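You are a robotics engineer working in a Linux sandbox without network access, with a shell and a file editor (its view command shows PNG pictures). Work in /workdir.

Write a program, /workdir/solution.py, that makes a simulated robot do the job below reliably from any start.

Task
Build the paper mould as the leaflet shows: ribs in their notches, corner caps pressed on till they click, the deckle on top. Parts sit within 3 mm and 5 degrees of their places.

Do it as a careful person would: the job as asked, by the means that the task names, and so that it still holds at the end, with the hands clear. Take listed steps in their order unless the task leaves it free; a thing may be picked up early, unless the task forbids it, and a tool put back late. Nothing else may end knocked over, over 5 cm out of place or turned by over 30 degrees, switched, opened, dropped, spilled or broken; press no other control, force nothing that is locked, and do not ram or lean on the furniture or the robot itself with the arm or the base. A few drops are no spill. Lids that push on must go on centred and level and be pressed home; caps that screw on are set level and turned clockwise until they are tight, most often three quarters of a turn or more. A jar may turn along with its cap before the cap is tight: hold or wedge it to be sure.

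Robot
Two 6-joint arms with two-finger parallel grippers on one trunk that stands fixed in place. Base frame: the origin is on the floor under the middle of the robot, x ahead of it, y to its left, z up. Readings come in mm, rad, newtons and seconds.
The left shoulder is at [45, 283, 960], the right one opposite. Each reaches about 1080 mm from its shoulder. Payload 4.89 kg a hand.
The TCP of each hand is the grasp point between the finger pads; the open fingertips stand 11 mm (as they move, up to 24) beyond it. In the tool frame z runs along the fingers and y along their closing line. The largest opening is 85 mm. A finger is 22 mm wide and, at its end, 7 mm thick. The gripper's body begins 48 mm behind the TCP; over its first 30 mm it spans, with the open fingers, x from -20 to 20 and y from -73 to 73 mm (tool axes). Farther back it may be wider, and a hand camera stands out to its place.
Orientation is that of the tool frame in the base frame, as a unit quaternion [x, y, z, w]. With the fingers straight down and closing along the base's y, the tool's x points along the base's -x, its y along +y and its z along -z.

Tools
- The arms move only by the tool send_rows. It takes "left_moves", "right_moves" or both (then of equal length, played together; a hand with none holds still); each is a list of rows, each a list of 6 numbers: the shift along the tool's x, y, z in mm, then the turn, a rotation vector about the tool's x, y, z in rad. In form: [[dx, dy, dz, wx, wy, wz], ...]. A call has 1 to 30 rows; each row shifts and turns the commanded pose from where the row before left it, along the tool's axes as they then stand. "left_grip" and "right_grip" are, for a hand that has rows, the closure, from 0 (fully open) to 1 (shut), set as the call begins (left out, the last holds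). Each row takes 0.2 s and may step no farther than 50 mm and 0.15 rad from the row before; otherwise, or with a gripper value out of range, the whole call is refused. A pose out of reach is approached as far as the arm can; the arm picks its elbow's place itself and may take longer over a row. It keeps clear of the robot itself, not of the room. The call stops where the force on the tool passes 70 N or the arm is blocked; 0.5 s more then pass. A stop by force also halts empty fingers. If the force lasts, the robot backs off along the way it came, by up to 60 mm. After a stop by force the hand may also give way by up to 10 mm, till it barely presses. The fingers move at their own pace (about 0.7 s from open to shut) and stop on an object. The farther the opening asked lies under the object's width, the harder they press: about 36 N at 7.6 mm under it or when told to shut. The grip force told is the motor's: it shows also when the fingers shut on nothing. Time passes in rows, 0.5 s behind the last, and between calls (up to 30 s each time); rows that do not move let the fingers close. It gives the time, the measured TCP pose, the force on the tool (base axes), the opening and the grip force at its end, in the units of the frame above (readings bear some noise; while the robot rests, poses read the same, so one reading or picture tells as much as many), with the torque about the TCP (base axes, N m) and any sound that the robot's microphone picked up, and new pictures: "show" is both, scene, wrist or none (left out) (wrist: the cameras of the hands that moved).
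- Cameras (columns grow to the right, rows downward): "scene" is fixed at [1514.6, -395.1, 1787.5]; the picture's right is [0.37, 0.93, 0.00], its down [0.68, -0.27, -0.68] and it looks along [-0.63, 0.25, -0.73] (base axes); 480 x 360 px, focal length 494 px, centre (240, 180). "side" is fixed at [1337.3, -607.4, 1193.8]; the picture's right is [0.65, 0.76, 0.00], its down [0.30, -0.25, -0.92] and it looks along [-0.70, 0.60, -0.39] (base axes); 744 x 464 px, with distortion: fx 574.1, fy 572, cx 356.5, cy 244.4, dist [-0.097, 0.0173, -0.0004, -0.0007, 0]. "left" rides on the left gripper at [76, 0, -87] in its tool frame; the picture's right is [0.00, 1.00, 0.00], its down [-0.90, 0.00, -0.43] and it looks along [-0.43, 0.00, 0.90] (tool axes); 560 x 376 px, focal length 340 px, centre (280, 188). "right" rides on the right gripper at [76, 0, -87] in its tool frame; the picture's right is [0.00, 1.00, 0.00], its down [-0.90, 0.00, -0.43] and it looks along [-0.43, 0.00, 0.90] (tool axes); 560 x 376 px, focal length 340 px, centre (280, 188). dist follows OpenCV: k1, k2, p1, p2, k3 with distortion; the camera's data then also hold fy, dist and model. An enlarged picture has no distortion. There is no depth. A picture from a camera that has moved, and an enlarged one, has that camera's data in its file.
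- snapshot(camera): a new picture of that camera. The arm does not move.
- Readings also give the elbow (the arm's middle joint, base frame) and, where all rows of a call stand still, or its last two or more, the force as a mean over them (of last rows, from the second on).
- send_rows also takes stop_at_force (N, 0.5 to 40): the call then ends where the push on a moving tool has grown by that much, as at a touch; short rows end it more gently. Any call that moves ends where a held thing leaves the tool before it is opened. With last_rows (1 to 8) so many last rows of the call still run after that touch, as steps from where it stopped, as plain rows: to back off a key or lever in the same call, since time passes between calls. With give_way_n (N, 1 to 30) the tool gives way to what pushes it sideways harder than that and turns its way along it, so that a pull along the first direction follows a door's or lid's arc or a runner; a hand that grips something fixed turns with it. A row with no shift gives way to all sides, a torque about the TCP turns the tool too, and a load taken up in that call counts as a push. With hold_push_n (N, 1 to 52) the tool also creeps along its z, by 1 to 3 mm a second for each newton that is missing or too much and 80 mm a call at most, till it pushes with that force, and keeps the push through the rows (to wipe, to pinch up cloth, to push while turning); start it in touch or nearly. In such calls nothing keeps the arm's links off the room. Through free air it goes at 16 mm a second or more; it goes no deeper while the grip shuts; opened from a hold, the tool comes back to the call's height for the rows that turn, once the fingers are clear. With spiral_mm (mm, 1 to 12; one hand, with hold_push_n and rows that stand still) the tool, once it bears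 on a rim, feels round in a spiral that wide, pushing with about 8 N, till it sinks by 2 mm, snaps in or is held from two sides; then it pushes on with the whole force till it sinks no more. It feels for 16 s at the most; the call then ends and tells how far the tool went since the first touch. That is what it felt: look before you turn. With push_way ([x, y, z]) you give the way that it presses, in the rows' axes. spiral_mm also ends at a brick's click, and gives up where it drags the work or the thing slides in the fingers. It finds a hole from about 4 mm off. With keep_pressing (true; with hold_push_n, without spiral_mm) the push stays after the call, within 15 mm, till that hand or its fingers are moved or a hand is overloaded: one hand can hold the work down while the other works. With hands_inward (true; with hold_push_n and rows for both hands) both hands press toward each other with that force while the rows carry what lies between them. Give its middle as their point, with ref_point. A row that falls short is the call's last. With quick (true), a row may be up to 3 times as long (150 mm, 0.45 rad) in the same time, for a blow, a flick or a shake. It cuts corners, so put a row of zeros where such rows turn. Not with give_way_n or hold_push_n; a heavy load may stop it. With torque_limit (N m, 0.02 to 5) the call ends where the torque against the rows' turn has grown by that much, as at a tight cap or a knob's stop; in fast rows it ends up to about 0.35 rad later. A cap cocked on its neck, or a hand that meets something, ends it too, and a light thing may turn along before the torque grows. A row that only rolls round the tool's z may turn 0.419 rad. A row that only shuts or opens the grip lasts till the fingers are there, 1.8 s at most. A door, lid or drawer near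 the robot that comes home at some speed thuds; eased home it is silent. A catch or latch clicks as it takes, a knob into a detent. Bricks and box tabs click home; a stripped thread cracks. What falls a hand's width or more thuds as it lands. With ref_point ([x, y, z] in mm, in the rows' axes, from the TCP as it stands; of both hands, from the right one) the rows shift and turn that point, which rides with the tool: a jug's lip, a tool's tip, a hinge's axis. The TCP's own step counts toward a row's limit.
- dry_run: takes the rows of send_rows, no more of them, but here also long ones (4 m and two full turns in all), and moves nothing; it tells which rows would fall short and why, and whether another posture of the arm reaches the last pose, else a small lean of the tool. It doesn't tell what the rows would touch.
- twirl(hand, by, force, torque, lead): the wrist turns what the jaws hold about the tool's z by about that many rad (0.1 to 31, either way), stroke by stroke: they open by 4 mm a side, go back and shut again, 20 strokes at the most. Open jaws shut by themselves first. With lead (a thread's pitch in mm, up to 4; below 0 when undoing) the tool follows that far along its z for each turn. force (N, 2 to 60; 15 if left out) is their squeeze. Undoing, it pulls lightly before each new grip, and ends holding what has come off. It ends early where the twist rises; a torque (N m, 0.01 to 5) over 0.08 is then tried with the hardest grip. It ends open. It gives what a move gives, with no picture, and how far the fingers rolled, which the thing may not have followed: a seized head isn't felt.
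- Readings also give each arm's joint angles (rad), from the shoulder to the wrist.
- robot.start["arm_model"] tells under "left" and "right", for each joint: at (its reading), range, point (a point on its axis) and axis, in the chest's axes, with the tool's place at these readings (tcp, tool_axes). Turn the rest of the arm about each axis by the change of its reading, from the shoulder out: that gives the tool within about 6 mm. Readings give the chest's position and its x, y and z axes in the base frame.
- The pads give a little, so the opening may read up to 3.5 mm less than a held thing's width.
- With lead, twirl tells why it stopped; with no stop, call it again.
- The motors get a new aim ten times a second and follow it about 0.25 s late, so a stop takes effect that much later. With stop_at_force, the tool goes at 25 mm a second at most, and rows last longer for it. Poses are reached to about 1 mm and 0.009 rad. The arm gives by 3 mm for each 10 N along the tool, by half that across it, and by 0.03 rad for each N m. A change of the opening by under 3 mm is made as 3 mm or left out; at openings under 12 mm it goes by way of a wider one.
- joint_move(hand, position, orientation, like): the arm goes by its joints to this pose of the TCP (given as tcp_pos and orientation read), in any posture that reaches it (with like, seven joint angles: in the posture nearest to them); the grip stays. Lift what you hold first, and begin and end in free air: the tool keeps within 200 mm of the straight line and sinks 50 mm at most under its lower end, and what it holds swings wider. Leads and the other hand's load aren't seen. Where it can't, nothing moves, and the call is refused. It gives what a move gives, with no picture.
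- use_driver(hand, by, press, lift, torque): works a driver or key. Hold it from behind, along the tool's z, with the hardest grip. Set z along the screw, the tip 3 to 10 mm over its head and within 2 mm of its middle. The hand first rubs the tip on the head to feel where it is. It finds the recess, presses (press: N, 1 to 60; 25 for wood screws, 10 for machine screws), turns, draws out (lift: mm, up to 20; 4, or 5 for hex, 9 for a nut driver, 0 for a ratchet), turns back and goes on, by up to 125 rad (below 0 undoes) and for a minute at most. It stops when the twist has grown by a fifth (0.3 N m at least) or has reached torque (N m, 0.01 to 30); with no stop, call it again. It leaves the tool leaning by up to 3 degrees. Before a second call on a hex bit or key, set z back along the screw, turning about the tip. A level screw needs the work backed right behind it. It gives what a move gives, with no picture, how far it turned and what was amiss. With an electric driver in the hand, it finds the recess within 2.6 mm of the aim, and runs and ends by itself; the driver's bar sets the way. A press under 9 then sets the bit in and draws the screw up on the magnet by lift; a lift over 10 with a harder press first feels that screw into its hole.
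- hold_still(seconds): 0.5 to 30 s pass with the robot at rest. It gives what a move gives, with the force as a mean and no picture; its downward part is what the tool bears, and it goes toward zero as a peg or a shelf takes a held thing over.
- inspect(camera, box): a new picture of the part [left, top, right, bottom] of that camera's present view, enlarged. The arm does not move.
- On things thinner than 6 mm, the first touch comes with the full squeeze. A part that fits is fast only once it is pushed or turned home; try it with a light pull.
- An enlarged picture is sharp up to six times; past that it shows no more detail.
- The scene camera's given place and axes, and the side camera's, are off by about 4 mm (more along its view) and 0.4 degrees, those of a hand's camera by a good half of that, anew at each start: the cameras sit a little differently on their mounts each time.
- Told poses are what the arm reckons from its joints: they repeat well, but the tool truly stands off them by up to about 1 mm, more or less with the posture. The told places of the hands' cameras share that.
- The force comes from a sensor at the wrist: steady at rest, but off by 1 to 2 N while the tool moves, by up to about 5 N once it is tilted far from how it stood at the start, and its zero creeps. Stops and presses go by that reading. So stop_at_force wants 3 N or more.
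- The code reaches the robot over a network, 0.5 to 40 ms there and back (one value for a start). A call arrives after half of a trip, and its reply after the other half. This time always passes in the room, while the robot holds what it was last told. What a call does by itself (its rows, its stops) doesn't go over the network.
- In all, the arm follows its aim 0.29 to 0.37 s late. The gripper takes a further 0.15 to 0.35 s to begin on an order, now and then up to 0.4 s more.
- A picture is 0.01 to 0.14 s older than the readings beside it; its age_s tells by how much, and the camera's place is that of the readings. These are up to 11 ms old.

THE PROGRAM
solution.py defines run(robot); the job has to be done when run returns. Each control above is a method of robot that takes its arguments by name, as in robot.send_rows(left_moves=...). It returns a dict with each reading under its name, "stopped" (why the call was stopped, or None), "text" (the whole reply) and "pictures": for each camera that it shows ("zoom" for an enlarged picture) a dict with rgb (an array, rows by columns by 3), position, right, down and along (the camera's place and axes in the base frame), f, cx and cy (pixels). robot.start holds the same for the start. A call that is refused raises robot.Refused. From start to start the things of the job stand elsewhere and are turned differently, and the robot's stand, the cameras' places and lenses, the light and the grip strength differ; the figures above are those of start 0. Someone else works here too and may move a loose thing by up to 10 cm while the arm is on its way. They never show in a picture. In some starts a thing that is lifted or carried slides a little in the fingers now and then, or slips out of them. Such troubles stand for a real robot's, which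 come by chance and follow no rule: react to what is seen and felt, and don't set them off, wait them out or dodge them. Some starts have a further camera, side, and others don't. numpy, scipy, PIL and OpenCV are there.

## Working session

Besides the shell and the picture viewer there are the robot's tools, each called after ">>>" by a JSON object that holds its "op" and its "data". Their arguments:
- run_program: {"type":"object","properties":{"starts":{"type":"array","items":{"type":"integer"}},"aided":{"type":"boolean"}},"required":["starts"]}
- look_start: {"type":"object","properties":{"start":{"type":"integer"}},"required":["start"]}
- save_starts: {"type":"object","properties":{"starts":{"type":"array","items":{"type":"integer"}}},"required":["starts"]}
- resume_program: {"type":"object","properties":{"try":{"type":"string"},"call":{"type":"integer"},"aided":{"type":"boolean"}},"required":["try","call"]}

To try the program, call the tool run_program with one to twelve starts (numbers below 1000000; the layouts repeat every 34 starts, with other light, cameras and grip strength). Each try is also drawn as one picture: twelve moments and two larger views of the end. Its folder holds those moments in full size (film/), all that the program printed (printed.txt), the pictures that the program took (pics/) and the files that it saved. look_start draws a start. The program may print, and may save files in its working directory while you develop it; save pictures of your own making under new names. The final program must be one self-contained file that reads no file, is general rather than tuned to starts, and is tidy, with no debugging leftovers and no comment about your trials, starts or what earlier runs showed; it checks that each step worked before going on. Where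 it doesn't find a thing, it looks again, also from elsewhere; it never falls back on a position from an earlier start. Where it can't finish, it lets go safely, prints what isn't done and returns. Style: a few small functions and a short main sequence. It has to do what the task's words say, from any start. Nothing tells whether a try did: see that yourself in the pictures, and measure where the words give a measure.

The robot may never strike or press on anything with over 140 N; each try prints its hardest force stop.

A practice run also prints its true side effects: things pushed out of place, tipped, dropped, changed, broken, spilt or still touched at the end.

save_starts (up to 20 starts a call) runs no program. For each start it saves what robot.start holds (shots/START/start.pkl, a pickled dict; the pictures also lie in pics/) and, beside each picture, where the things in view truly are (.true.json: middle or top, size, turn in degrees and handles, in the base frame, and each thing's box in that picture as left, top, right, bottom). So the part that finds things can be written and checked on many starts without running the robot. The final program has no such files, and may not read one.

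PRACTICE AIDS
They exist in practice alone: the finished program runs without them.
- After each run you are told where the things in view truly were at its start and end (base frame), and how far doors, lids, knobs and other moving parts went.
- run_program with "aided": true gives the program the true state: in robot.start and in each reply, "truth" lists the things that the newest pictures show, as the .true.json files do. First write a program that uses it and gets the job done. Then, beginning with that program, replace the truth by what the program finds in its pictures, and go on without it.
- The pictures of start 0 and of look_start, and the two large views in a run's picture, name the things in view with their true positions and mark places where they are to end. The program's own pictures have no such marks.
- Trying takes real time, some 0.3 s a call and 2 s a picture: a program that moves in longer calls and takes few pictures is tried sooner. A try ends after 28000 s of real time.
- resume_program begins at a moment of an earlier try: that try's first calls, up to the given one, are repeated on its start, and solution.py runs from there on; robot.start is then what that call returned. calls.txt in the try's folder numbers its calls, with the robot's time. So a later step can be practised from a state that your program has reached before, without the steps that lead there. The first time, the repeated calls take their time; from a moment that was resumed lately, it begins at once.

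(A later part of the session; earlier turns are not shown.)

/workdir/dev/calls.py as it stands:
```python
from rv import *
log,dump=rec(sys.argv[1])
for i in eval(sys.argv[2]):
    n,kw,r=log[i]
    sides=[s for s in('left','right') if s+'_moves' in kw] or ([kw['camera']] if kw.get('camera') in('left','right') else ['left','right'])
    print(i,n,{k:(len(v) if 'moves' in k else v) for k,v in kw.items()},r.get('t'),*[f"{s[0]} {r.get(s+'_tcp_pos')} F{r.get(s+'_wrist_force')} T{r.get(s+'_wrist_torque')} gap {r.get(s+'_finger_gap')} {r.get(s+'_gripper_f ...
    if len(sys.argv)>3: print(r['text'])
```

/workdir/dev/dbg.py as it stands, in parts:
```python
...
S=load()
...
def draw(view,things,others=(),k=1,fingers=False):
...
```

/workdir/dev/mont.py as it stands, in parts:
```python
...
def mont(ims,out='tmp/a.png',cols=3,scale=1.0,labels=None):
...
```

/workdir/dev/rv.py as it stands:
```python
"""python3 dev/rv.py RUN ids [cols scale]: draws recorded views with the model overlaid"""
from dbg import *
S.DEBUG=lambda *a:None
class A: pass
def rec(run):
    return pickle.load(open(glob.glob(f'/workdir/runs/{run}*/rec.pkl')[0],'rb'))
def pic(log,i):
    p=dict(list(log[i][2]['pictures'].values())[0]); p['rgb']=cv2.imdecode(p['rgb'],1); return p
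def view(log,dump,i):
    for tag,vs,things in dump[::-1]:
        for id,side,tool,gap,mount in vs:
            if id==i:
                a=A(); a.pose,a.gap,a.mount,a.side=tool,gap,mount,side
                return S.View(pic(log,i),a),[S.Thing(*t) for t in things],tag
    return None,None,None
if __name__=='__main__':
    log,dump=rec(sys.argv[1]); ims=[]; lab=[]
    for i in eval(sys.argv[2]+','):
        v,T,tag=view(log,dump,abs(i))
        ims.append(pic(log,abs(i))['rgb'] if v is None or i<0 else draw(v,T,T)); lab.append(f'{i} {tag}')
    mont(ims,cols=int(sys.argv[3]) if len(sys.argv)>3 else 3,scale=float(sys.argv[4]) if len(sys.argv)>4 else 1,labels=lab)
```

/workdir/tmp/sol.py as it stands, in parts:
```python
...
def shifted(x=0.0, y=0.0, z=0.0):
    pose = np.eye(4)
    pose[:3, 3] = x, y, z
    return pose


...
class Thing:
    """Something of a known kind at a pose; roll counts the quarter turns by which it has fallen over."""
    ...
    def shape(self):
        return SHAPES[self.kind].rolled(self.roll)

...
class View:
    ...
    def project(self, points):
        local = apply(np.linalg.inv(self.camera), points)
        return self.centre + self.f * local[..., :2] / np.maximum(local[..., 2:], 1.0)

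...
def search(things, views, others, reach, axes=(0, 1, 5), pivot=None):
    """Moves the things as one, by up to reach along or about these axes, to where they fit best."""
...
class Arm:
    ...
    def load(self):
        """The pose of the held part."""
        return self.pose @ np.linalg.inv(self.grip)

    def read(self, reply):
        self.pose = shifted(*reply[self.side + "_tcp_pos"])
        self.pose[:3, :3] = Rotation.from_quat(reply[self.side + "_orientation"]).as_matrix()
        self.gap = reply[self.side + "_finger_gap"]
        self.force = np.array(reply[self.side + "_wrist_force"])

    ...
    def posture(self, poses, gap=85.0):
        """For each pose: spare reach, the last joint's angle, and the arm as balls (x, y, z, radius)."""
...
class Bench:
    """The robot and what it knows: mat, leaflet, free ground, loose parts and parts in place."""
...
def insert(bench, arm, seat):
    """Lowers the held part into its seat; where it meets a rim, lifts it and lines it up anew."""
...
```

```bash
cd /workdir; for k in 2 7 13 22; do echo == $k; sed -n '4,$p' runs/025_start$k/log.txt | grep -vE 'gripped|lowered|trials| loose |put back' | sed -E 's/ \(v[0-9 v]+\)//; s/ v[0-9]+$//; s/(( [03]:[0-9.]+){5})( [03]:[0-9.]+)+/\1/' | cut -c1-150; done
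```

```text
== 2
#47 refit <cap [ 565.5 -156.9  739. ] 0.0> 1.00
#53 DROP 0 P[ 583.8 -147.7  761. ][ -0.   57.3 114.7]
#65 fallen (0.91 0.82 0.79 0.77) 3:0.86 3:0.81 3:0.81 3:0.77 3:0.76
#71 fallen (0.92 0.89 0.85 0.83) 3:0.77 3:0.75 3:0.74 3:0.65 3:0.58
#71 lost 0.77 3 P[ 558.1 -108.8  738.8][   0.1   -0.  -140.7]
#71 tip up <cap~~~ [ 558.1 -108.8  738.8] -140.7> right
#73 refit <cap~~~ [ 557.7 -108.6  738.7] -140.4> 0.78
#80 held <cap [ 557.1 -108.7  752.4] -140.4> (0.92 0.93) [0.34 -0.47 -0.46|2 -0 0.3]
#85 refit <cap [ 557.1 -108.4  738.6] -140.4> 0.98
#85 RESULT <cap [ 557.1 -108.4  738.6] -140.4>
#88 refit <cap [304.9   2.3 739.3] -0.0> 1.00
#94 DROP 1 P[332.2 106.9 780.6][  0.  -57.3  27.4]
#105 fallen (0.77 0.73 0.73 0.69) 3:0.78 3:0.78 3:0.58 3:0.58 3:0.58
#111 fallen (0.87 0.76 0.72 0.60) 3:0.85 3:0.85 3:0.71 3:0.71 3:0.67
#111 lost 0.85 3 P[323.8 105.4 758.4][  1.6   0.  122.3]
#111 tip up <cap~~~ [323.8 105.4 758.4] 122.3> right
#115 refit <cap~~~ [324.  106.  758.3] 122.0> 0.90
#118 TROUBLE the fingers met something on the way to the cap
#125 refit <cap [ 445.6 -192.5  739.3] 0.0> 1.00
#131 DROP 2 P[ 436.7 -172.6  761.3][ -0.   57.3 -44.5]
#142 fallen (0.89 0.75 0.73 0.68) 3:0.77 3:0.77 3:0.77 3:0.77 3:0.74
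#148 fallen (0.90 0.71 0.64 0.63) 3:0.74 3:0.68 3:0.68 3:0.68 3:0.67
#154 fallen (0.89 0.75 0.71 0.46) 3:0.88 3:0.88 3:0.88 3:0.88 3:0.55
#154 lost 0.88 3 P[ 465.9 -224.1  739.3][  1.3   0.2 -23. ]
#154 tip up <cap~~~ [ 465.9 -224.1  739.3] -23.0> right
#156 refit <cap~~~ [ 466.6 -224.4  739.2] -23.3> 0.70
#163 held <cap [ 465.7 -224.9  752.9] -23.3> (0.92 0.93) [0.52 -0.23 -0.84|2 0 -0.4]
#168 refit <cap [ 465.1 -225.   739.1] -23.3> 1.00
#168 RESULT <cap [ 465.1 -225.   739.1] -23.3>
#171 refit <cap [ 298.2 -132.7  739.3] 0.0> 1.00
#177 DROP 3 P[318.5 189.  780.6][ 0.   0.  30.7]
#188 fallen (0.84 0.84 0.84 0.83) 0:0.96 3:0.65 3:0.63 3:0.60 3:0.58
#194 fallen (0.83 0.69 0.68 0.68) 0:0.89 0:0.89 3:0.65 3:0.65 3:0.61
#194 lost 0.89 0 P[317.6 187.7 757.9][-0.2  0.1 -0.2]
#194 aside <cap [317.6 187.7 757.9] -0.2> P[318.  260.1 738.5][ 0.   0.  -0.2] left P[-0.   0.  26.5][180.   0. 180.]
#196 refit <cap [317.9 187.7 757.9] -0.2> 1.00
#203 held <cap [317.6 260.4 753.3] -0.2> (1.00 1.00) [0.14 -0.28 0.09|0 -4 -0.0]
#208 refit <cap [318.  260.4 738.5] -0.2> 1.00
#208 RESULT <cap [318.  260.4 738.5] -0.2>
#213 end 337.80 282.04 29.94
== 7
#47 refit <cap [668.9 108.9 740.3] -0.0> 0.95
#53 DROP 0 P[685.9 103.4 762.3][   0.    57.3 -149.2]
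#64 fallen (0.96 0.95 0.79 0.78) 3:0.83 0:0.64 0:0.63 3:0.62 3:0.61
#70 fallen (0.90 0.84 0.81 0.77) 3:0.57 3:0.56 3:0.47 3:0.46 0:0.44
#76 fallen (0.96 0.80 0.80 0.79) 3:0.67 3:0.67 3:0.61 3:0.61 3:0.59
#76 lost 0.67 3 P[643.5  67.5 741.7][ 0.6 -0.   2. ]
#76 aside <cap~~~ [643.5  67.5 741.7] 2.0> P[638.1 -42.4 739.1][   0.    0. -178.] left P[-0.  -0.  26.5][180.   0. -90.]
#78 refit <cap~~~ [643.5  67.5 741.7] 1.5> 0.79
#85 held <cap~~~ [637.9 -42.  753.9] -177.7> (0.55 0.59 0.51 0.10) [0.39 0.48 0.46|3 0 -1.0]
#90 refit <cap~~~ [637.8 -42.1 739.1] -177.9> 0.83
#90 tip up <cap~~~ [637.8 -42.1 739.1] -177.9> right
#93 refit <cap~~~ [638.3 -40.7 739. ] -178.1> 0.72
#96 TROUBLE the fingers met something on the way to the cap
#103 refit <cap [ 429.2 -166.   739.7] -0.0> 1.00
#109 DROP 1 P[374.9 124.  780.8][  0.  -57.3  65.5]
#120 fallen (0.71 0.69 0.68 0.67) 3:0.67 3:0.62 3:0.59 3:0.53 3:0.52
#126 fallen (0.84 0.76 0.70 0.66) 3:0.87 3:0.87 3:0.81 3:0.81 3:0.75
#126 lost 0.87 3 P[373.5 115.2 758.3][  2.7  -0.  160.2]
#126 tip up <cap~~~ [373.5 115.2 758.3] 160.2> left
#128 refit <cap~~~ [372.7 115.4 758.2] 160.1> 0.90
#135 held <cap [373.5 115.  772.2] 160.2> (0.84 0.87) [0.47 0.51 -0.56|3 0 -0.2]
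#140 refit <cap [374.3 114.5 758.3] 160.1> 1.00
#140 aside <cap [374.3 114.5 758.3] 160.1> P[366.1  37.6 739.1][  0.    0.  160.1] left P[ 0.  -0.  26.5][180.   0.  -0.]
#142 refit <cap [374.8 114.  758.3] 160.1> 1.00
#149 held <cap [365.8  38.1 754.2] 159.8> (1.00 1.00) [-0.07 0.33 0.08|0 3 -0.0]
#154 refit <cap [365.6  38.5 739. ] 159.8> 1.00
#154 RESULT <cap [365.6  38.5 739. ] 159.8>
#156 refit <cap [ 373.9 -166.7  739.6] -0.0> 1.00
#162 DROP 2 P[ 377.7 -174.9  761.7][-0.  57.3 53.5]
#174 fallen (0.91 0.75 0.72 0.66) 3:0.64 3:0.62 3:0.56 3:0.56 3:0.56
#180 fallen (0.90 0.70 0.69 0.68) 3:0.61 3:0.57 3:0.57 3:0.54 3:0.52
#186 fallen (0.91 0.67 0.67 0.66) 3:0.54 3:0.54 3:0.50 3:0.45 3:0.43
#186 lost 0.54 3 P[ 428.3 -148.4  739. ][ 0.3  0.  73. ]
#189 refit <cap [ 310.4 -147.1  739.9] -0.0> 1.00
#195 DROP 3 P[345.6 192.9 780.8][  0.    0.  -68.5]
#206 fallen (0.80 0.80 0.80 0.78) 0:0.73 0:0.73 3:0.70 3:0.67 3:0.61
#212 fallen (0.81 0.81 0.80 0.79) 0:0.97 3:0.68 3:0.67 3:0.64 3:0.63
#212 lost 0.97 0 P[346.3 192.5 758.5][ 0.   0.  -7.8]
#212 aside <cap [346.3 192.5 758.5] -7.8> P[350.1 293.6 739.1][ 0.   0.  -7.8] left P[-0.  -0.  26.5][-180.    0. -150.]
#214 refit <cap [346.2 192.4 758.4] -7.8> 1.00
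#221 held <cap [350.6 293.8 754.9] -7.9> (0.95 0.97) [0.54 -0.00 -0.01|1 -2 0.0]
#226 refit <cap [350.6 294.1 739.1] -7.8> 1.00
#226 RESULT <cap [350.6 294.1 739.1] -7.8>
#231 end 365.60 312.08 32.19
== 13
#48 refit <cap [ 488.1 -158.1  739.7] 0.0> 1.00
#54 DROP 0 P[ 498.3 -149.5  761.7][ -0.   57.3 134.1]
#65 fallen (0.91 0.83 0.83 0.76) 3:0.70 3:0.68 3:0.66 3:0.63 3:0.57
#71 fallen (0.89 0.84 0.79 0.76) 3:0.84 3:0.84 3:0.84 3:0.84 3:0.65
#71 lost 0.84 3 P[ 492.3 -141.9  739.4][ 1.9  0.1 44.1]
#71 tip up <cap~~~ [ 492.3 -141.9  739.4] 44.1> right
#73 refit <cap~~~ [ 491.9 -142.3  739.3] 43.9> 0.90
#80 held <cap [ 492.5 -141.2  754.1] 44.4> (0.89 0.87) [-0.34 -0.06 -0.09|3 -0 0.7]
#85 refit <cap [ 493.1 -141.5  739.4] 44.5> 1.00
#85 RESULT <cap [ 493.1 -141.5  739.4] 44.5>
#88 refit <cap [ 487.3 -239.8  739.5] 0.0> 1.00
#94 DROP 1 P[334.5  24.3 780.5][  0.  -57.3   2.7]
#105 fallen (0.77 0.73 0.66 0.65) 3:0.82 3:0.80 3:0.74 3:0.69 3:0.68
#111 fallen (0.80 0.71 0.65 0.61) 3:0.76 3:0.63 3:0.62 3:0.57 3:0.53
#111 lost 0.76 3 P[323.7  23.6 757.5][ 0.2 -0.  96.4]
#111 tip up <cap~~~ [323.7  23.6 757.5] 96.4> left
#114 refit <cap~~~ [324.6  23.  757.5] 96.8> 0.90
#121 held <cap [323.5  23.5 772. ] 96.4> (0.92 0.95) [-0.14 0.17 -0.32|2 -0 0.3]
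#126 refit <cap [324.3  23.7 757.5] 96.4> 0.94
#126 aside <cap [324.3  23.7 757.5] 96.4> P[332.3 146.5 739. ][ 0.   0.  96.4] left P[ 0.   0.  26.5][180.   0.  60.]
#128 refit <cap [324.4  24.3 757.5] 96.4> 1.00
#135 held <cap [333.1 146.9 754.5] 96.4> (1.00 1.00) [0.04 -0.17 0.08|-2 1 -0.0]
#140 refit <cap [333.2 146.8 738.9] 96.3> 1.00
#140 RESULT <cap [333.2 146.8 738.9] 96.3>
#143 refit <cap [ 325.2 -212.1  739.7] -0.0> 1.00
#149 DROP 2 P[ 331.9 -186.   761.7][  0.   57.3 -34.5]
#160 fallen (0.92 0.76 0.70 0.69) 3:0.75 3:0.75 3:0.63 3:0.63 3:0.63
#166 fallen (0.90 0.77 0.67 0.65) 3:0.82 3:0.82 3:0.82 3:0.69 0:0.54
#166 lost 0.82 3 P[ 367.  -214.6  739. ][ 2.1  0.  63.5]
#166 tip up <cap~~~ [ 367.  -214.6  739. ] 63.5> right
#168 refit <cap~~~ [ 367.  -214.7  738.9] 63.3> 0.93
#175 held <cap [ 366.4 -215.6  754. ] 63.5> (0.97 0.95) [-0.36 -0.26 -0.28|2 -0 0.7]
#180 refit <cap [ 366.9 -215.5  738.9] 63.6> 1.00
#180 RESULT <cap [ 366.9 -215.5  738.9] 63.6>
#183 refit <cap [ 277.7 -206.1  739.6] -0.0> 0.98
#189 DROP 3 P[396.4   6.5 780.5][   0.     0.  -147.9]
#201 fallen (0.75 0.74 0.71 0.70) 3:0.76 3:0.75 3:0.64 3:0.59 3:0.57
#207 fallen (0.80 0.71 0.69 0.64) 0:1.00 3:0.69 3:0.64 3:0.62 3:0.57
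#207 lost 1.00 0 P[395.6   7.3 758. ][-0.1  0.  -0.5]
#207 aside <cap [395.6   7.3 758. ] -0.5> P[ 412.3 -109.5  739. ][ 0.   0.  -0.5] right P[-0.  -0.  26.5][-180.    0. -120.]
#209 refit <cap [395.5   7.5 758. ] -0.5> 0.88
#216 held <cap [ 411.3 -109.5  752.8] -0.4> (0.95 0.93) [-0.35 0.34 0.01|1 -1 0.1]
#221 refit <cap [ 412.2 -108.9  739. ] -0.4> 1.00
#221 RESULT <cap [ 412.2 -108.9  739. ] -0.4>
#226 end 365.90 305.86 28.32
== 22
#65 refit <cap [ 530.2 -100.6  739.8] -0.0> 1.00
#71 DROP 0 P[521.4 -74.7 761.8][-0.  57.3  2.7]
#83 fallen (0.95 0.73 0.70 0.69) 0:0.67 3:0.65 3:0.64 3:0.62 3:0.55
#89 fallen (0.95 0.74 0.72 0.58) 3:0.77 3:0.67 3:0.67 3:0.65 3:0.64
#89 lost 0.77 3 P[ 296.3 -198.3  739.4][ 0.  -0.  74.4]
#89 aside <cap~~~ [ 296.3 -198.3  739.4] 74.4> P[ 301.9 -153.7  739.2][ 0.   0.  74.4] right P[ 0.   0.  26.5][180.   0.  90.]
#91 refit <cap~~~ [ 293.9 -195.9  739.4] 74.5> 0.23
#91 TROUBLE the cap is no longer where it was
#97 refit <cap [327.4 -46.6 740.1] -0.0> 1.00
#103 DROP 1 P[433.7 140.9 780.4][  0.  -57.3 145.3]
#115 fallen (0.97 0.95 0.94 0.75) 3:1.00 3:1.00 3:0.93 3:0.89 3:0.86
#121 fallen (0.89 0.69 0.65 0.59) 3:0.82 3:0.62 3:0.62 3:0.56 3:0.55
#121 lost 0.82 3 P[442.2 138.1 757.9][   0.2    0.  -123.6]
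#121 tip up <cap~~~ [442.2 138.1 757.9] -123.6> left
#123 refit <cap~~~ [441.7 138.  757.9] -124.0> 0.85
#130 held <cap [440.4 137.  772.9] -123.5> (0.82 0.89) [1.25 -0.32 0.21|3 -0 0.4]
#135 refit <cap [442.1 137.  757.9] -123.6> 1.00
#135 aside <cap [442.1 137.  757.9] -123.6> P[429.9 262.3 739.2][   0.     0.  -123.6] left P[ 0.  -0.  26.5][180.   0. -60.]
#137 refit <cap [441.8 137.4 757.9] -123.6> 1.00
#144 held <cap [431.  261.3 755.4] -123.7> (1.00 1.00) [0.29 1.04 0.15|2 1 0.0]
#149 refit <cap [430.6 261.4 739.2] -123.6> 1.00
#149 RESULT <cap [430.6 261.4 739.2] -123.6>
#151 refit <cap [372.2 -65.3 740. ] 0.0> 1.00
#157 DROP 2 P[368.6 -33.3 762. ][  0.   57.3 -90.9]
#169 fallen (0.96 0.92 0.92 0.91) 3:0.82 3:0.79 3:0.79 3:0.70 3:0.70
#175 fallen (0.96 0.96 0.74 0.71) 3:0.97 3:0.97 3:0.86 3:0.84 3:0.65
#175 lost 0.97 3 P[532.1 -73.4 739.4][  1.3  -0.  -85.4]
#175 tip up <cap~~~ [532.1 -73.4 739.4] -85.4> right
#177 refit <cap~~~ [531.9 -73.7 739.4] -85.5> 0.72
#181 TROUBLE the cap is not in the fingers
#188 refit <cap [288.6  54.6 740. ] 0.0> 1.00
#194 DROP 3 P[510.9 129.2 780.4][   0.     0.  -149.7]
#205 fallen (0.96 0.95 0.95 0.85) 3:1.00 3:0.71 3:0.69 3:0.69 3:0.68
#211 fallen (0.95 0.87 0.86 0.81) 3:0.79 3:0.79 3:0.78 3:0.77 3:0.73
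#211 lost 0.79 3 P[ 507.8 -148.8  739.7][  0.2  -0.  167.4]
#211 aside <cap~~~ [ 507.8 -148.8  739.7] 167.4> P[ 541.9 -137.7  739.2][  0.    0.  -12.6] left P[ 0.  11.5 28.8][-180.   -28.6  -90. ]
#213 refit <cap~~~ [ 507.6 -149.1  739.7] 167.4> 0.75
#220 held <cap~~~ [ 542.6 -136.6  753. ] -12.6> (0.55 0.63 0.65 0.63) [0.02 1.24 -1.43|78 0 0.2]
#225 refit <cap~~~ [ 542.7 -137.8  739.2] -12.7> 0.78
#225 tip up <cap~~~ [ 542.7 -137.8  739.2] -12.7> left
#227 refit <cap~~~ [ 542.4 -138.   739.1] -13.0> 0.68
#234 held <cap [ 543.9 -138.2  752.8] -13.1> (0.97 1.00) [0.89 0.34 -0.29|2 0 -0.2]
#239 refit <cap [ 542.7 -139.3  739.1] -13.0> 0.98
#239 RESULT <cap [ 542.7 -139.3  739.1] -13.0>
#244 end 380.40 317.61 30.16
```

```bash
cd /workdir; cat > tmp/z.py <<'EOF'
import sys; sys.path.insert(0,'/workdir/dev')
from rv import *
import re
ims=[];lab=[]
for run,idx in (('025_start2',(71,111,154)),('025_start7',(76,126,186)),('025_start22',(89,175,211))):
    log,dump=rec(run); L=open(glob.glob(f'/workdir/runs/{run}/log.txt')[0]).read().split('\n')
    for i in idx:
        l=[m for m in L if m.startswith(f'#{i} lost')][0]
        p,e=re.search(r'P\[([^\]]*)\]\[([^\]]*)\]',l).groups()
        pose=S.shifted(*np.array(p.split(),float)); pose[:3,:3]=S.Rotation.from_euler('xyz',np.array(e.split(),float),degrees=True).as_matrix()
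        cap=S.Thing('cap',pose,3)
        for j in (i-3,i):
            v,T,tag=view(log,dump,j)
            im=np.asarray(draw(v,[cap],[])); c=v.project(cap.place+[0,0,6])*im.shape[1]/v.size[0]; x,y=int(c[0]),int(c[1]); r=int(62*im.shape[1]/v.size[0])
            x=np.clip(x,0,im.shape[1]);y=np.clip(y,0,im.shape[0])
            ims.append(S.cv2.resize(np.pad(im,((r,r),(r,r),(0,0)))[y:y+2*r,x:x+2*r],(260,260))); lab.append(f'{run[9:]} {j}')
mont(ims,cols=6,scale=1,labels=lab)
EOF
python3 tmp/z.py
```

```text
(no output)
```

View /workdir/tmp/a.png

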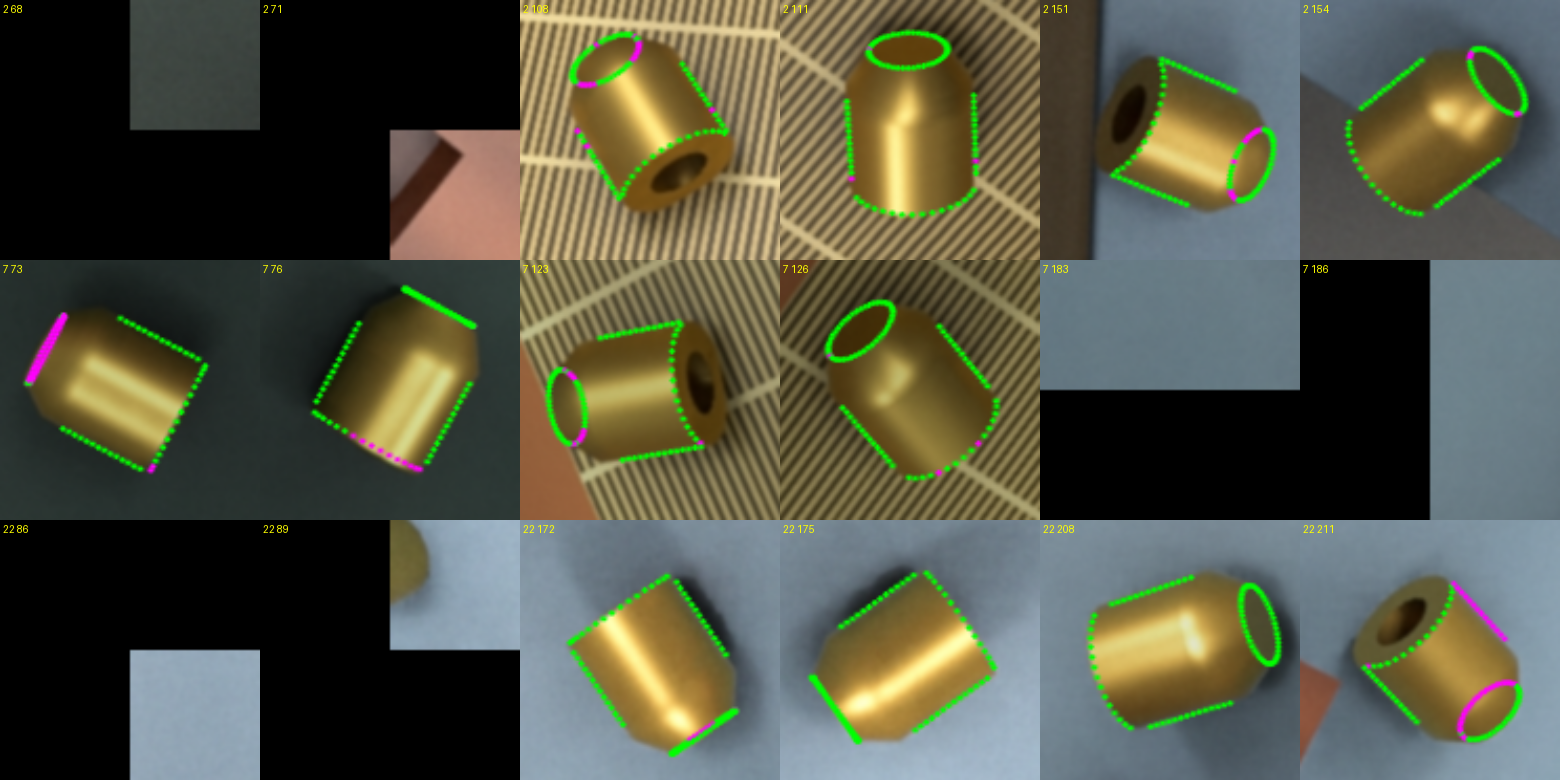

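```bash
cd /workdir; python3 dev/calls.py 025_start2 'range(114,120)' | cut -c1-260; python3 dev/calls.py 025_start7 'range(92,98)' | cut -c1-260; grep gripped runs/025_start*/log.txt | grep '~' | cut -c9-150; python3 - <<'EOF'
import sys; sys.path.insert(0,'/workdir/dev')
from rv import *
log,dump=rec('025_start2'); l2,d2=rec('025_start7')
print(log[118][2]['text'][:900]); print(l2[96][2]['text'][:900])
mont([pic(log,115)['rgb'],pic(log,119)['rgb'],pic(l2,93)['rgb'],pic(l2,97)['rgb']],cols=2,scale=1.2)
EOF
```

```text
114 send_rows {'right_moves': 4} 193.2 r [309.4, 95.8, 847.9] F[-1.6, 3.0, 0.1] T[-0.23, -0.17, -0.38] gap 85.0 0.0 
115 snapshot {'camera': 'right'} None r None FNone TNone gap None None 
116 send_rows {'right_moves': 1, 'right_grip': 0.7529411764705882} 194.8 r [309.4, 95.8, 847.9] F[-1.6, 3.0, 0.2] T[-0.24, -0.15, -0.38] gap 21.4 0.1 
117 send_rows {'right_moves': 2} 195.8 r [309.2, 97.2, 823.2] F[-2.6, 2.9, 0.3] T[-0.23, -0.23, -0.4] gap 21.4 0.0 
118 send_rows {'right_moves': 8, 'stop_at_force': 7} 197.5 r [309.4, 97.2, 802.0] F[-2.2, 2.5, 0.2] T[-0.2, -0.22, -0.34] gap 21.4 0.0 
119 snapshot {'camera': 'right'} None r None FNone TNone gap None None 
92 send_rows {'right_moves': 18} 155.5 r [638.5, -59.5, 827.5] F[-2.7, -2.3, -0.1] T[0.16, -0.22, -0.36] gap 85.1 0.0 
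93 snapshot {'camera': 'right'} None r None FNone TNone gap None None 
94 send_rows {'right_moves': 1, 'right_grip': 0.7529411764705882} 157.4 r [638.6, -59.8, 828.0] F[-2.2, -3.2, -0.2] T[0.25, -0.18, -0.29] gap 21.6 0.0 
95 send_rows {'right_moves': 2} 158.4 r [639.1, -57.3, 804.4] F[-2.5, -2.9, 0.0] T[0.2, -0.22, -0.33] gap 21.6 0.0 
96 send_rows {'right_moves': 8, 'stop_at_force': 7} 161.0 r [639.2, -57.0, 767.3] F[-1.8, -2.1, 0.8] T[0.14, -0.13, -0.27] gap 21.6 0.1 stopped in row 8 (right hand): the force on the tool changed by as muc
97 snapshot {'camera': 'right'} None r None FNone TNone gap None None 
_start13/log.txt:#77 gripped <cap~~~ [ 491.9 -142.3  739.3] 43.9> 12.80 [0.17 -0.80 -0.16|4 1 7.9]
_start13/log.txt:#118 gripped <cap~~~ [324.6  23.  757.5] 96.8> 12.80 [-0.29 -0.37 0.07|-9 -3 -2.5]
_start13/log.txt:#172 gripped <cap~~~ [ 367.  -214.7  738.9] 63.3> 12.80 [0.31 0.69 0.17|-7 4 -3.2]
_start2/log.txt:#77 gripped <cap~~~ [ 557.7 -108.6  738.7] -140.4> 12.90 [-0.29 -0.25 0.01|3 0 -2.9]
_start2/log.txt:#160 gripped <cap~~~ [ 466.6 -224.4  739.2] -23.3> 12.90 [-0.28 -0.27 0.85|-1 -1 2.9]
_start22/log.txt:#127 gripped <cap~~~ [441.7 138.  757.9] -124.0> 12.80 [-0.08 -0.05 0.21|-4 2 2.9]
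_start22/log.txt:#181 gripped <cap~~~ [531.9 -73.7 739.4] -85.5> 0.00 [-0.22 0.09 0.09|-4 1 -0.8]
_start22/log.txt:#217 gripped <cap~~~ [ 507.6 -149.1  739.7] 167.4> 12.80 [-0.27 0.25 0.12|1 -2 -3.8]
_start22/log.txt:#231 gripped <cap~~~ [ 542.4 -138.   739.1] -13.0> 12.80 [-0.58 -0.48 0.79|2 -0 4.8]
_start7/log.txt:#82 gripped <cap~~~ [643.5  67.5 741.7] 1.5> 12.90 [-0.29 0.36 -0.09|-3 -6 -0.0]
_start7/log.txt:#132 gripped <cap~~~ [372.7 115.4 758.2] 160.1> 12.90 [0.01 0.25 0.83|6 -4 -0.5]
t: 197.5
left_tcp_pos: [330.8, 500.5, 1109.0]
left_orientation: [-0.001, 1.0, -0.002, 0.0]
left_wrist_force: [0.4, 0.1, 0.9]
left_wrist_torque: [-0.01, 0.06, -0.01]
left_finger_gap: 84.6
left_gripper_force: 0.0
left_joint angles: [-0.785, -0.602, 0.0, 2.068, 1.463, 1.569, -0.784]
left_elbow: [-105.1, 245.0, 1309.9]
right_tcp_pos: [309.4, 97.2, 802.0]
right_orientation: [0.853, 0.247, 0.441, -0.128]
right_wrist_force: [-2.2, 2.5, 0.2]
right_wrist_torque: [-0.2, -0.22, -0.34]
right_finger_gap: 21.4
right_gripper_force: 0.0
right_joint angles: [1.049, 0.806, 0.0, 2.262, 3.964, 1.962, -2.847]
right_elbow: [206.8, -151.1, 1254.1]
right hand out of reach, approached as far as the arm can: row 5 (row 5: the arm would meet the robot's body; short by 4.0 mm and 0.0 rad)
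right joints allow a turn about the tool's z of: [5.76, -0.175]
chest position: [0.1, 0.2, 960.1]
chest axes: [[1.0, 0.0, 0.0], 
t: 161.0
left_tcp_pos: [330.0, 500.0, 1109.1]
left_orientation: [-0.002, 1.0, 0.001, 0.0]
left_wrist_force: [-0.1, 0.3, 0.6]
left_wrist_torque: [-0.03, -0.03, 0.0]
left_finger_gap: 85.1
left_gripper_force: 0.2
left_joint angles: [-0.784, -0.606, 0.0, 2.07, 1.464, 1.571, -0.78]
left_elbow: [-107.1, 244.1, 1309.0]
right_tcp_pos: [639.2, -57.0, 767.3]
right_orientation: [0.619, 0.637, 0.32, -0.331]
right_wrist_force: [-1.8, -2.1, 0.8]
right_wrist_torque: [0.14, -0.13, -0.27]
right_finger_gap: 21.6
right_gripper_force: 0.1
right_joint angles: [0.054, 0.819, 0.0, 1.838, 2.69, 0.616, 1.613]
right_elbow: [370.1, -395.9, 1249.8]
right joints allow a turn about the tool's z of: [1.396, -4.538]
chest position: [-0.1, -0.1, 960.0]
chest axes: [[1.0, 0.0, 0.0], [0.0, 1.0, 0.0], [0.0, 0.0, 1.0]]
stopped in row 8 (right hand): the force on the tool changed by as much as was asked; the commanded pose n
```

View /workdir/tmp/a.png

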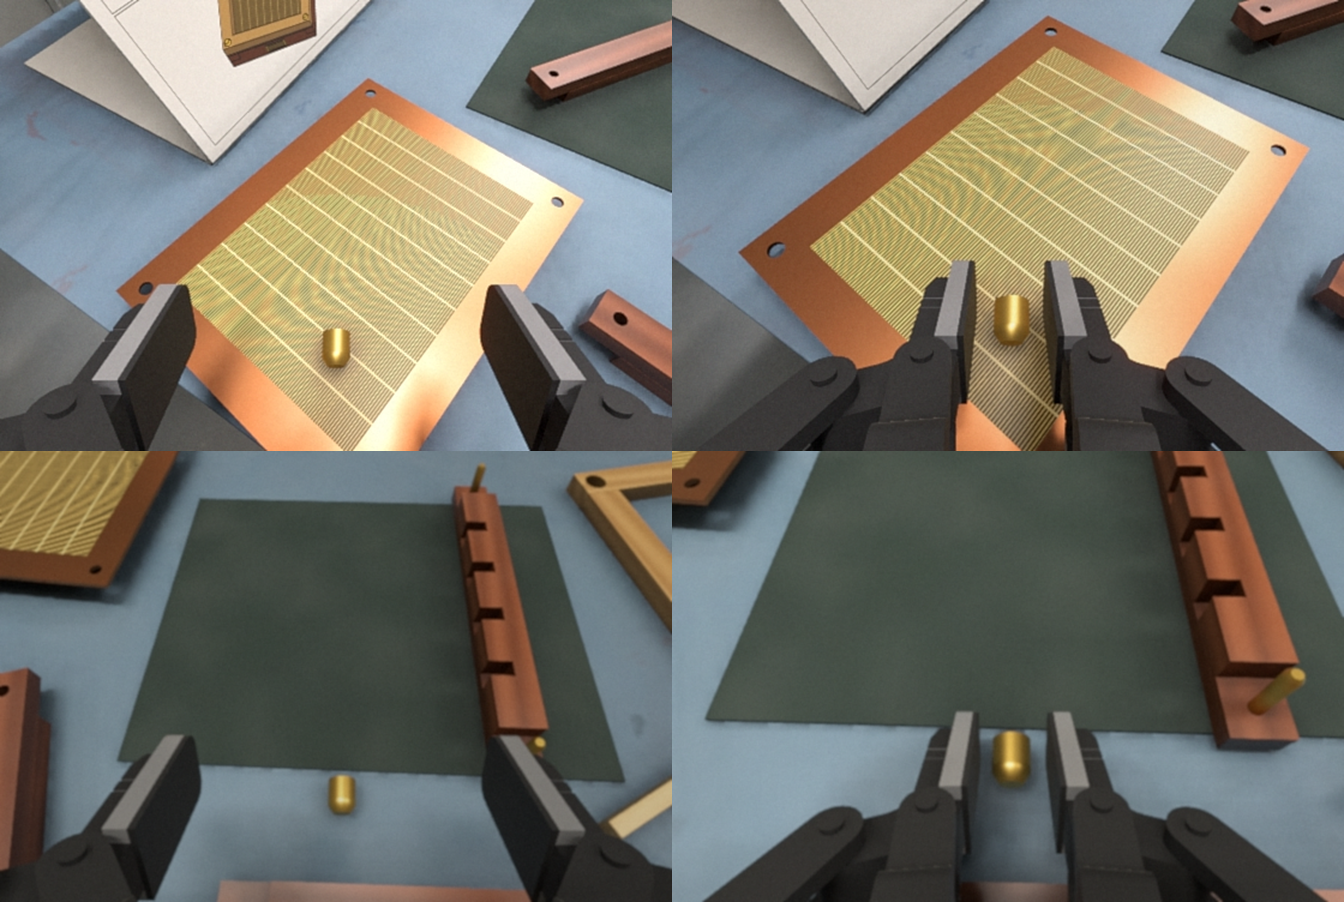

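```bash
cd /workdir; cat > tmp/tr.py <<'EOF'
import sys; sys.path.insert(0,'/workdir/dev')
from rv import *
class R: pass
res=[]
for d in sorted(glob.glob('/workdir/runs/02[1-5]_start*')):
    try: log,dump=pickle.load(open(d+'/rec.pkl','rb'))
    except: continue
    r=R(); r.start=dict(log[0][2]); r.start['pictures']={k:{**p,'rgb':np.zeros((2,2,3))} for k,p in r.start['pictures'].items()}
    b=S.Bench(r)
    for i,(n,kw,rep) in enumerate(log):
        if n!='send_rows': continue
        for arm in b.arms:
            if arm.side+'_moves' in kw:
                arm.read(rep); balls=arm.posture([arm.pose])[2][0]
                g=np.hypot(balls[:,0],balls[:,1])-balls[:,3]; j=g.argmin()
                res.append((round(g[j]),"robot's body" in rep['text'],d[14:],i,j,balls[j].round().tolist()))
res.sort()
for x in res[:14]: print(x)
print([x for x in res if x[1]][:10])
EOF
python3 tmp/tr.py
```

```text
(47, False, '025_start13', 112, np.int64(5), [95.0, 44.0, 978.0, 58.0])
(49, False, '025_start13', 113, np.int64(5), [70.0, 81.0, 943.0, 58.0])
(49, False, '025_start13', 115, np.int64(5), [70.0, 81.0, 943.0, 58.0])
(51, False, '025_start13', 116, np.int64(5), [72.0, 81.0, 920.0, 58.0])
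(51, False, '025_start13', 117, np.int64(5), [72.0, 82.0, 879.0, 58.0])
(51, False, '025_start13', 118, np.int64(5), [72.0, 82.0, 879.0, 58.0])
(51, False, '025_start13', 119, np.int64(5), [72.0, 82.0, 894.0, 58.0])
(54, False, '025_start13', 94, np.int64(6), [108.0, 13.0, 925.0, 55.0])
(54, False, '025_start13', 95, np.int64(6), [108.0, 13.0, 925.0, 55.0])
(54, False, '025_start13', 96, np.int64(6), [108.0, 13.0, 990.0, 55.0])
(54, False, '025_start13', 97, np.int64(6), [108.0, 12.0, 990.0, 55.0])
(59, False, '025_start2', 113, np.int64(5), [92.0, -72.0, 984.0, 58.0])
(67, False, '025_start2', 94, np.int64(5), [85.0, 91.0, 923.0, 58.0])
(67, False, '025_start2', 95, np.int64(5), [85.0, 92.0, 923.0, 58.0])
[(70, True, '025_start2', 118, np.int64(5), [111.0, -63.0, 864.0, 58.0])]
```

```bash
cd /workdir; sed -i 's/02\[1-5\]/02[1-4]/; s/res\[:14\]/res[:200:20]/' tmp/tr.py; python3 tmp/tr.py
```

```text
(100, False, '021_start110', 309, np.int64(5), [146.0, -60.0, 1078.0, 58.0])
(120, False, '022_start121', 443, np.int64(5), [178.0, -9.0, 1049.0, 58.0])
(131, False, '022_start120', 272, np.int64(11), [125.0, 95.0, 927.0, 26.0])
(141, False, '022_start119', 335, np.int64(11), [162.0, 43.0, 864.0, 26.0])
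(151, False, '022_start114', 292, np.int64(5), [208.0, 12.0, 1038.0, 58.0])
(158, False, '021_start102', 288, np.int64(11), [154.0, 101.0, 928.0, 26.0])
(162, False, '021_start108', 359, np.int64(5), [218.0, -27.0, 1074.0, 58.0])
(172, False, '022_start120', 355, np.int64(5), [230.0, 16.0, 1049.0, 58.0])
(179, False, '022_start118', 521, np.int64(5), [236.0, 23.0, 1008.0, 58.0])
(182, False, '021_start110', 545, np.int64(5), [194.0, -141.0, 1051.0, 58.0])
[]
```

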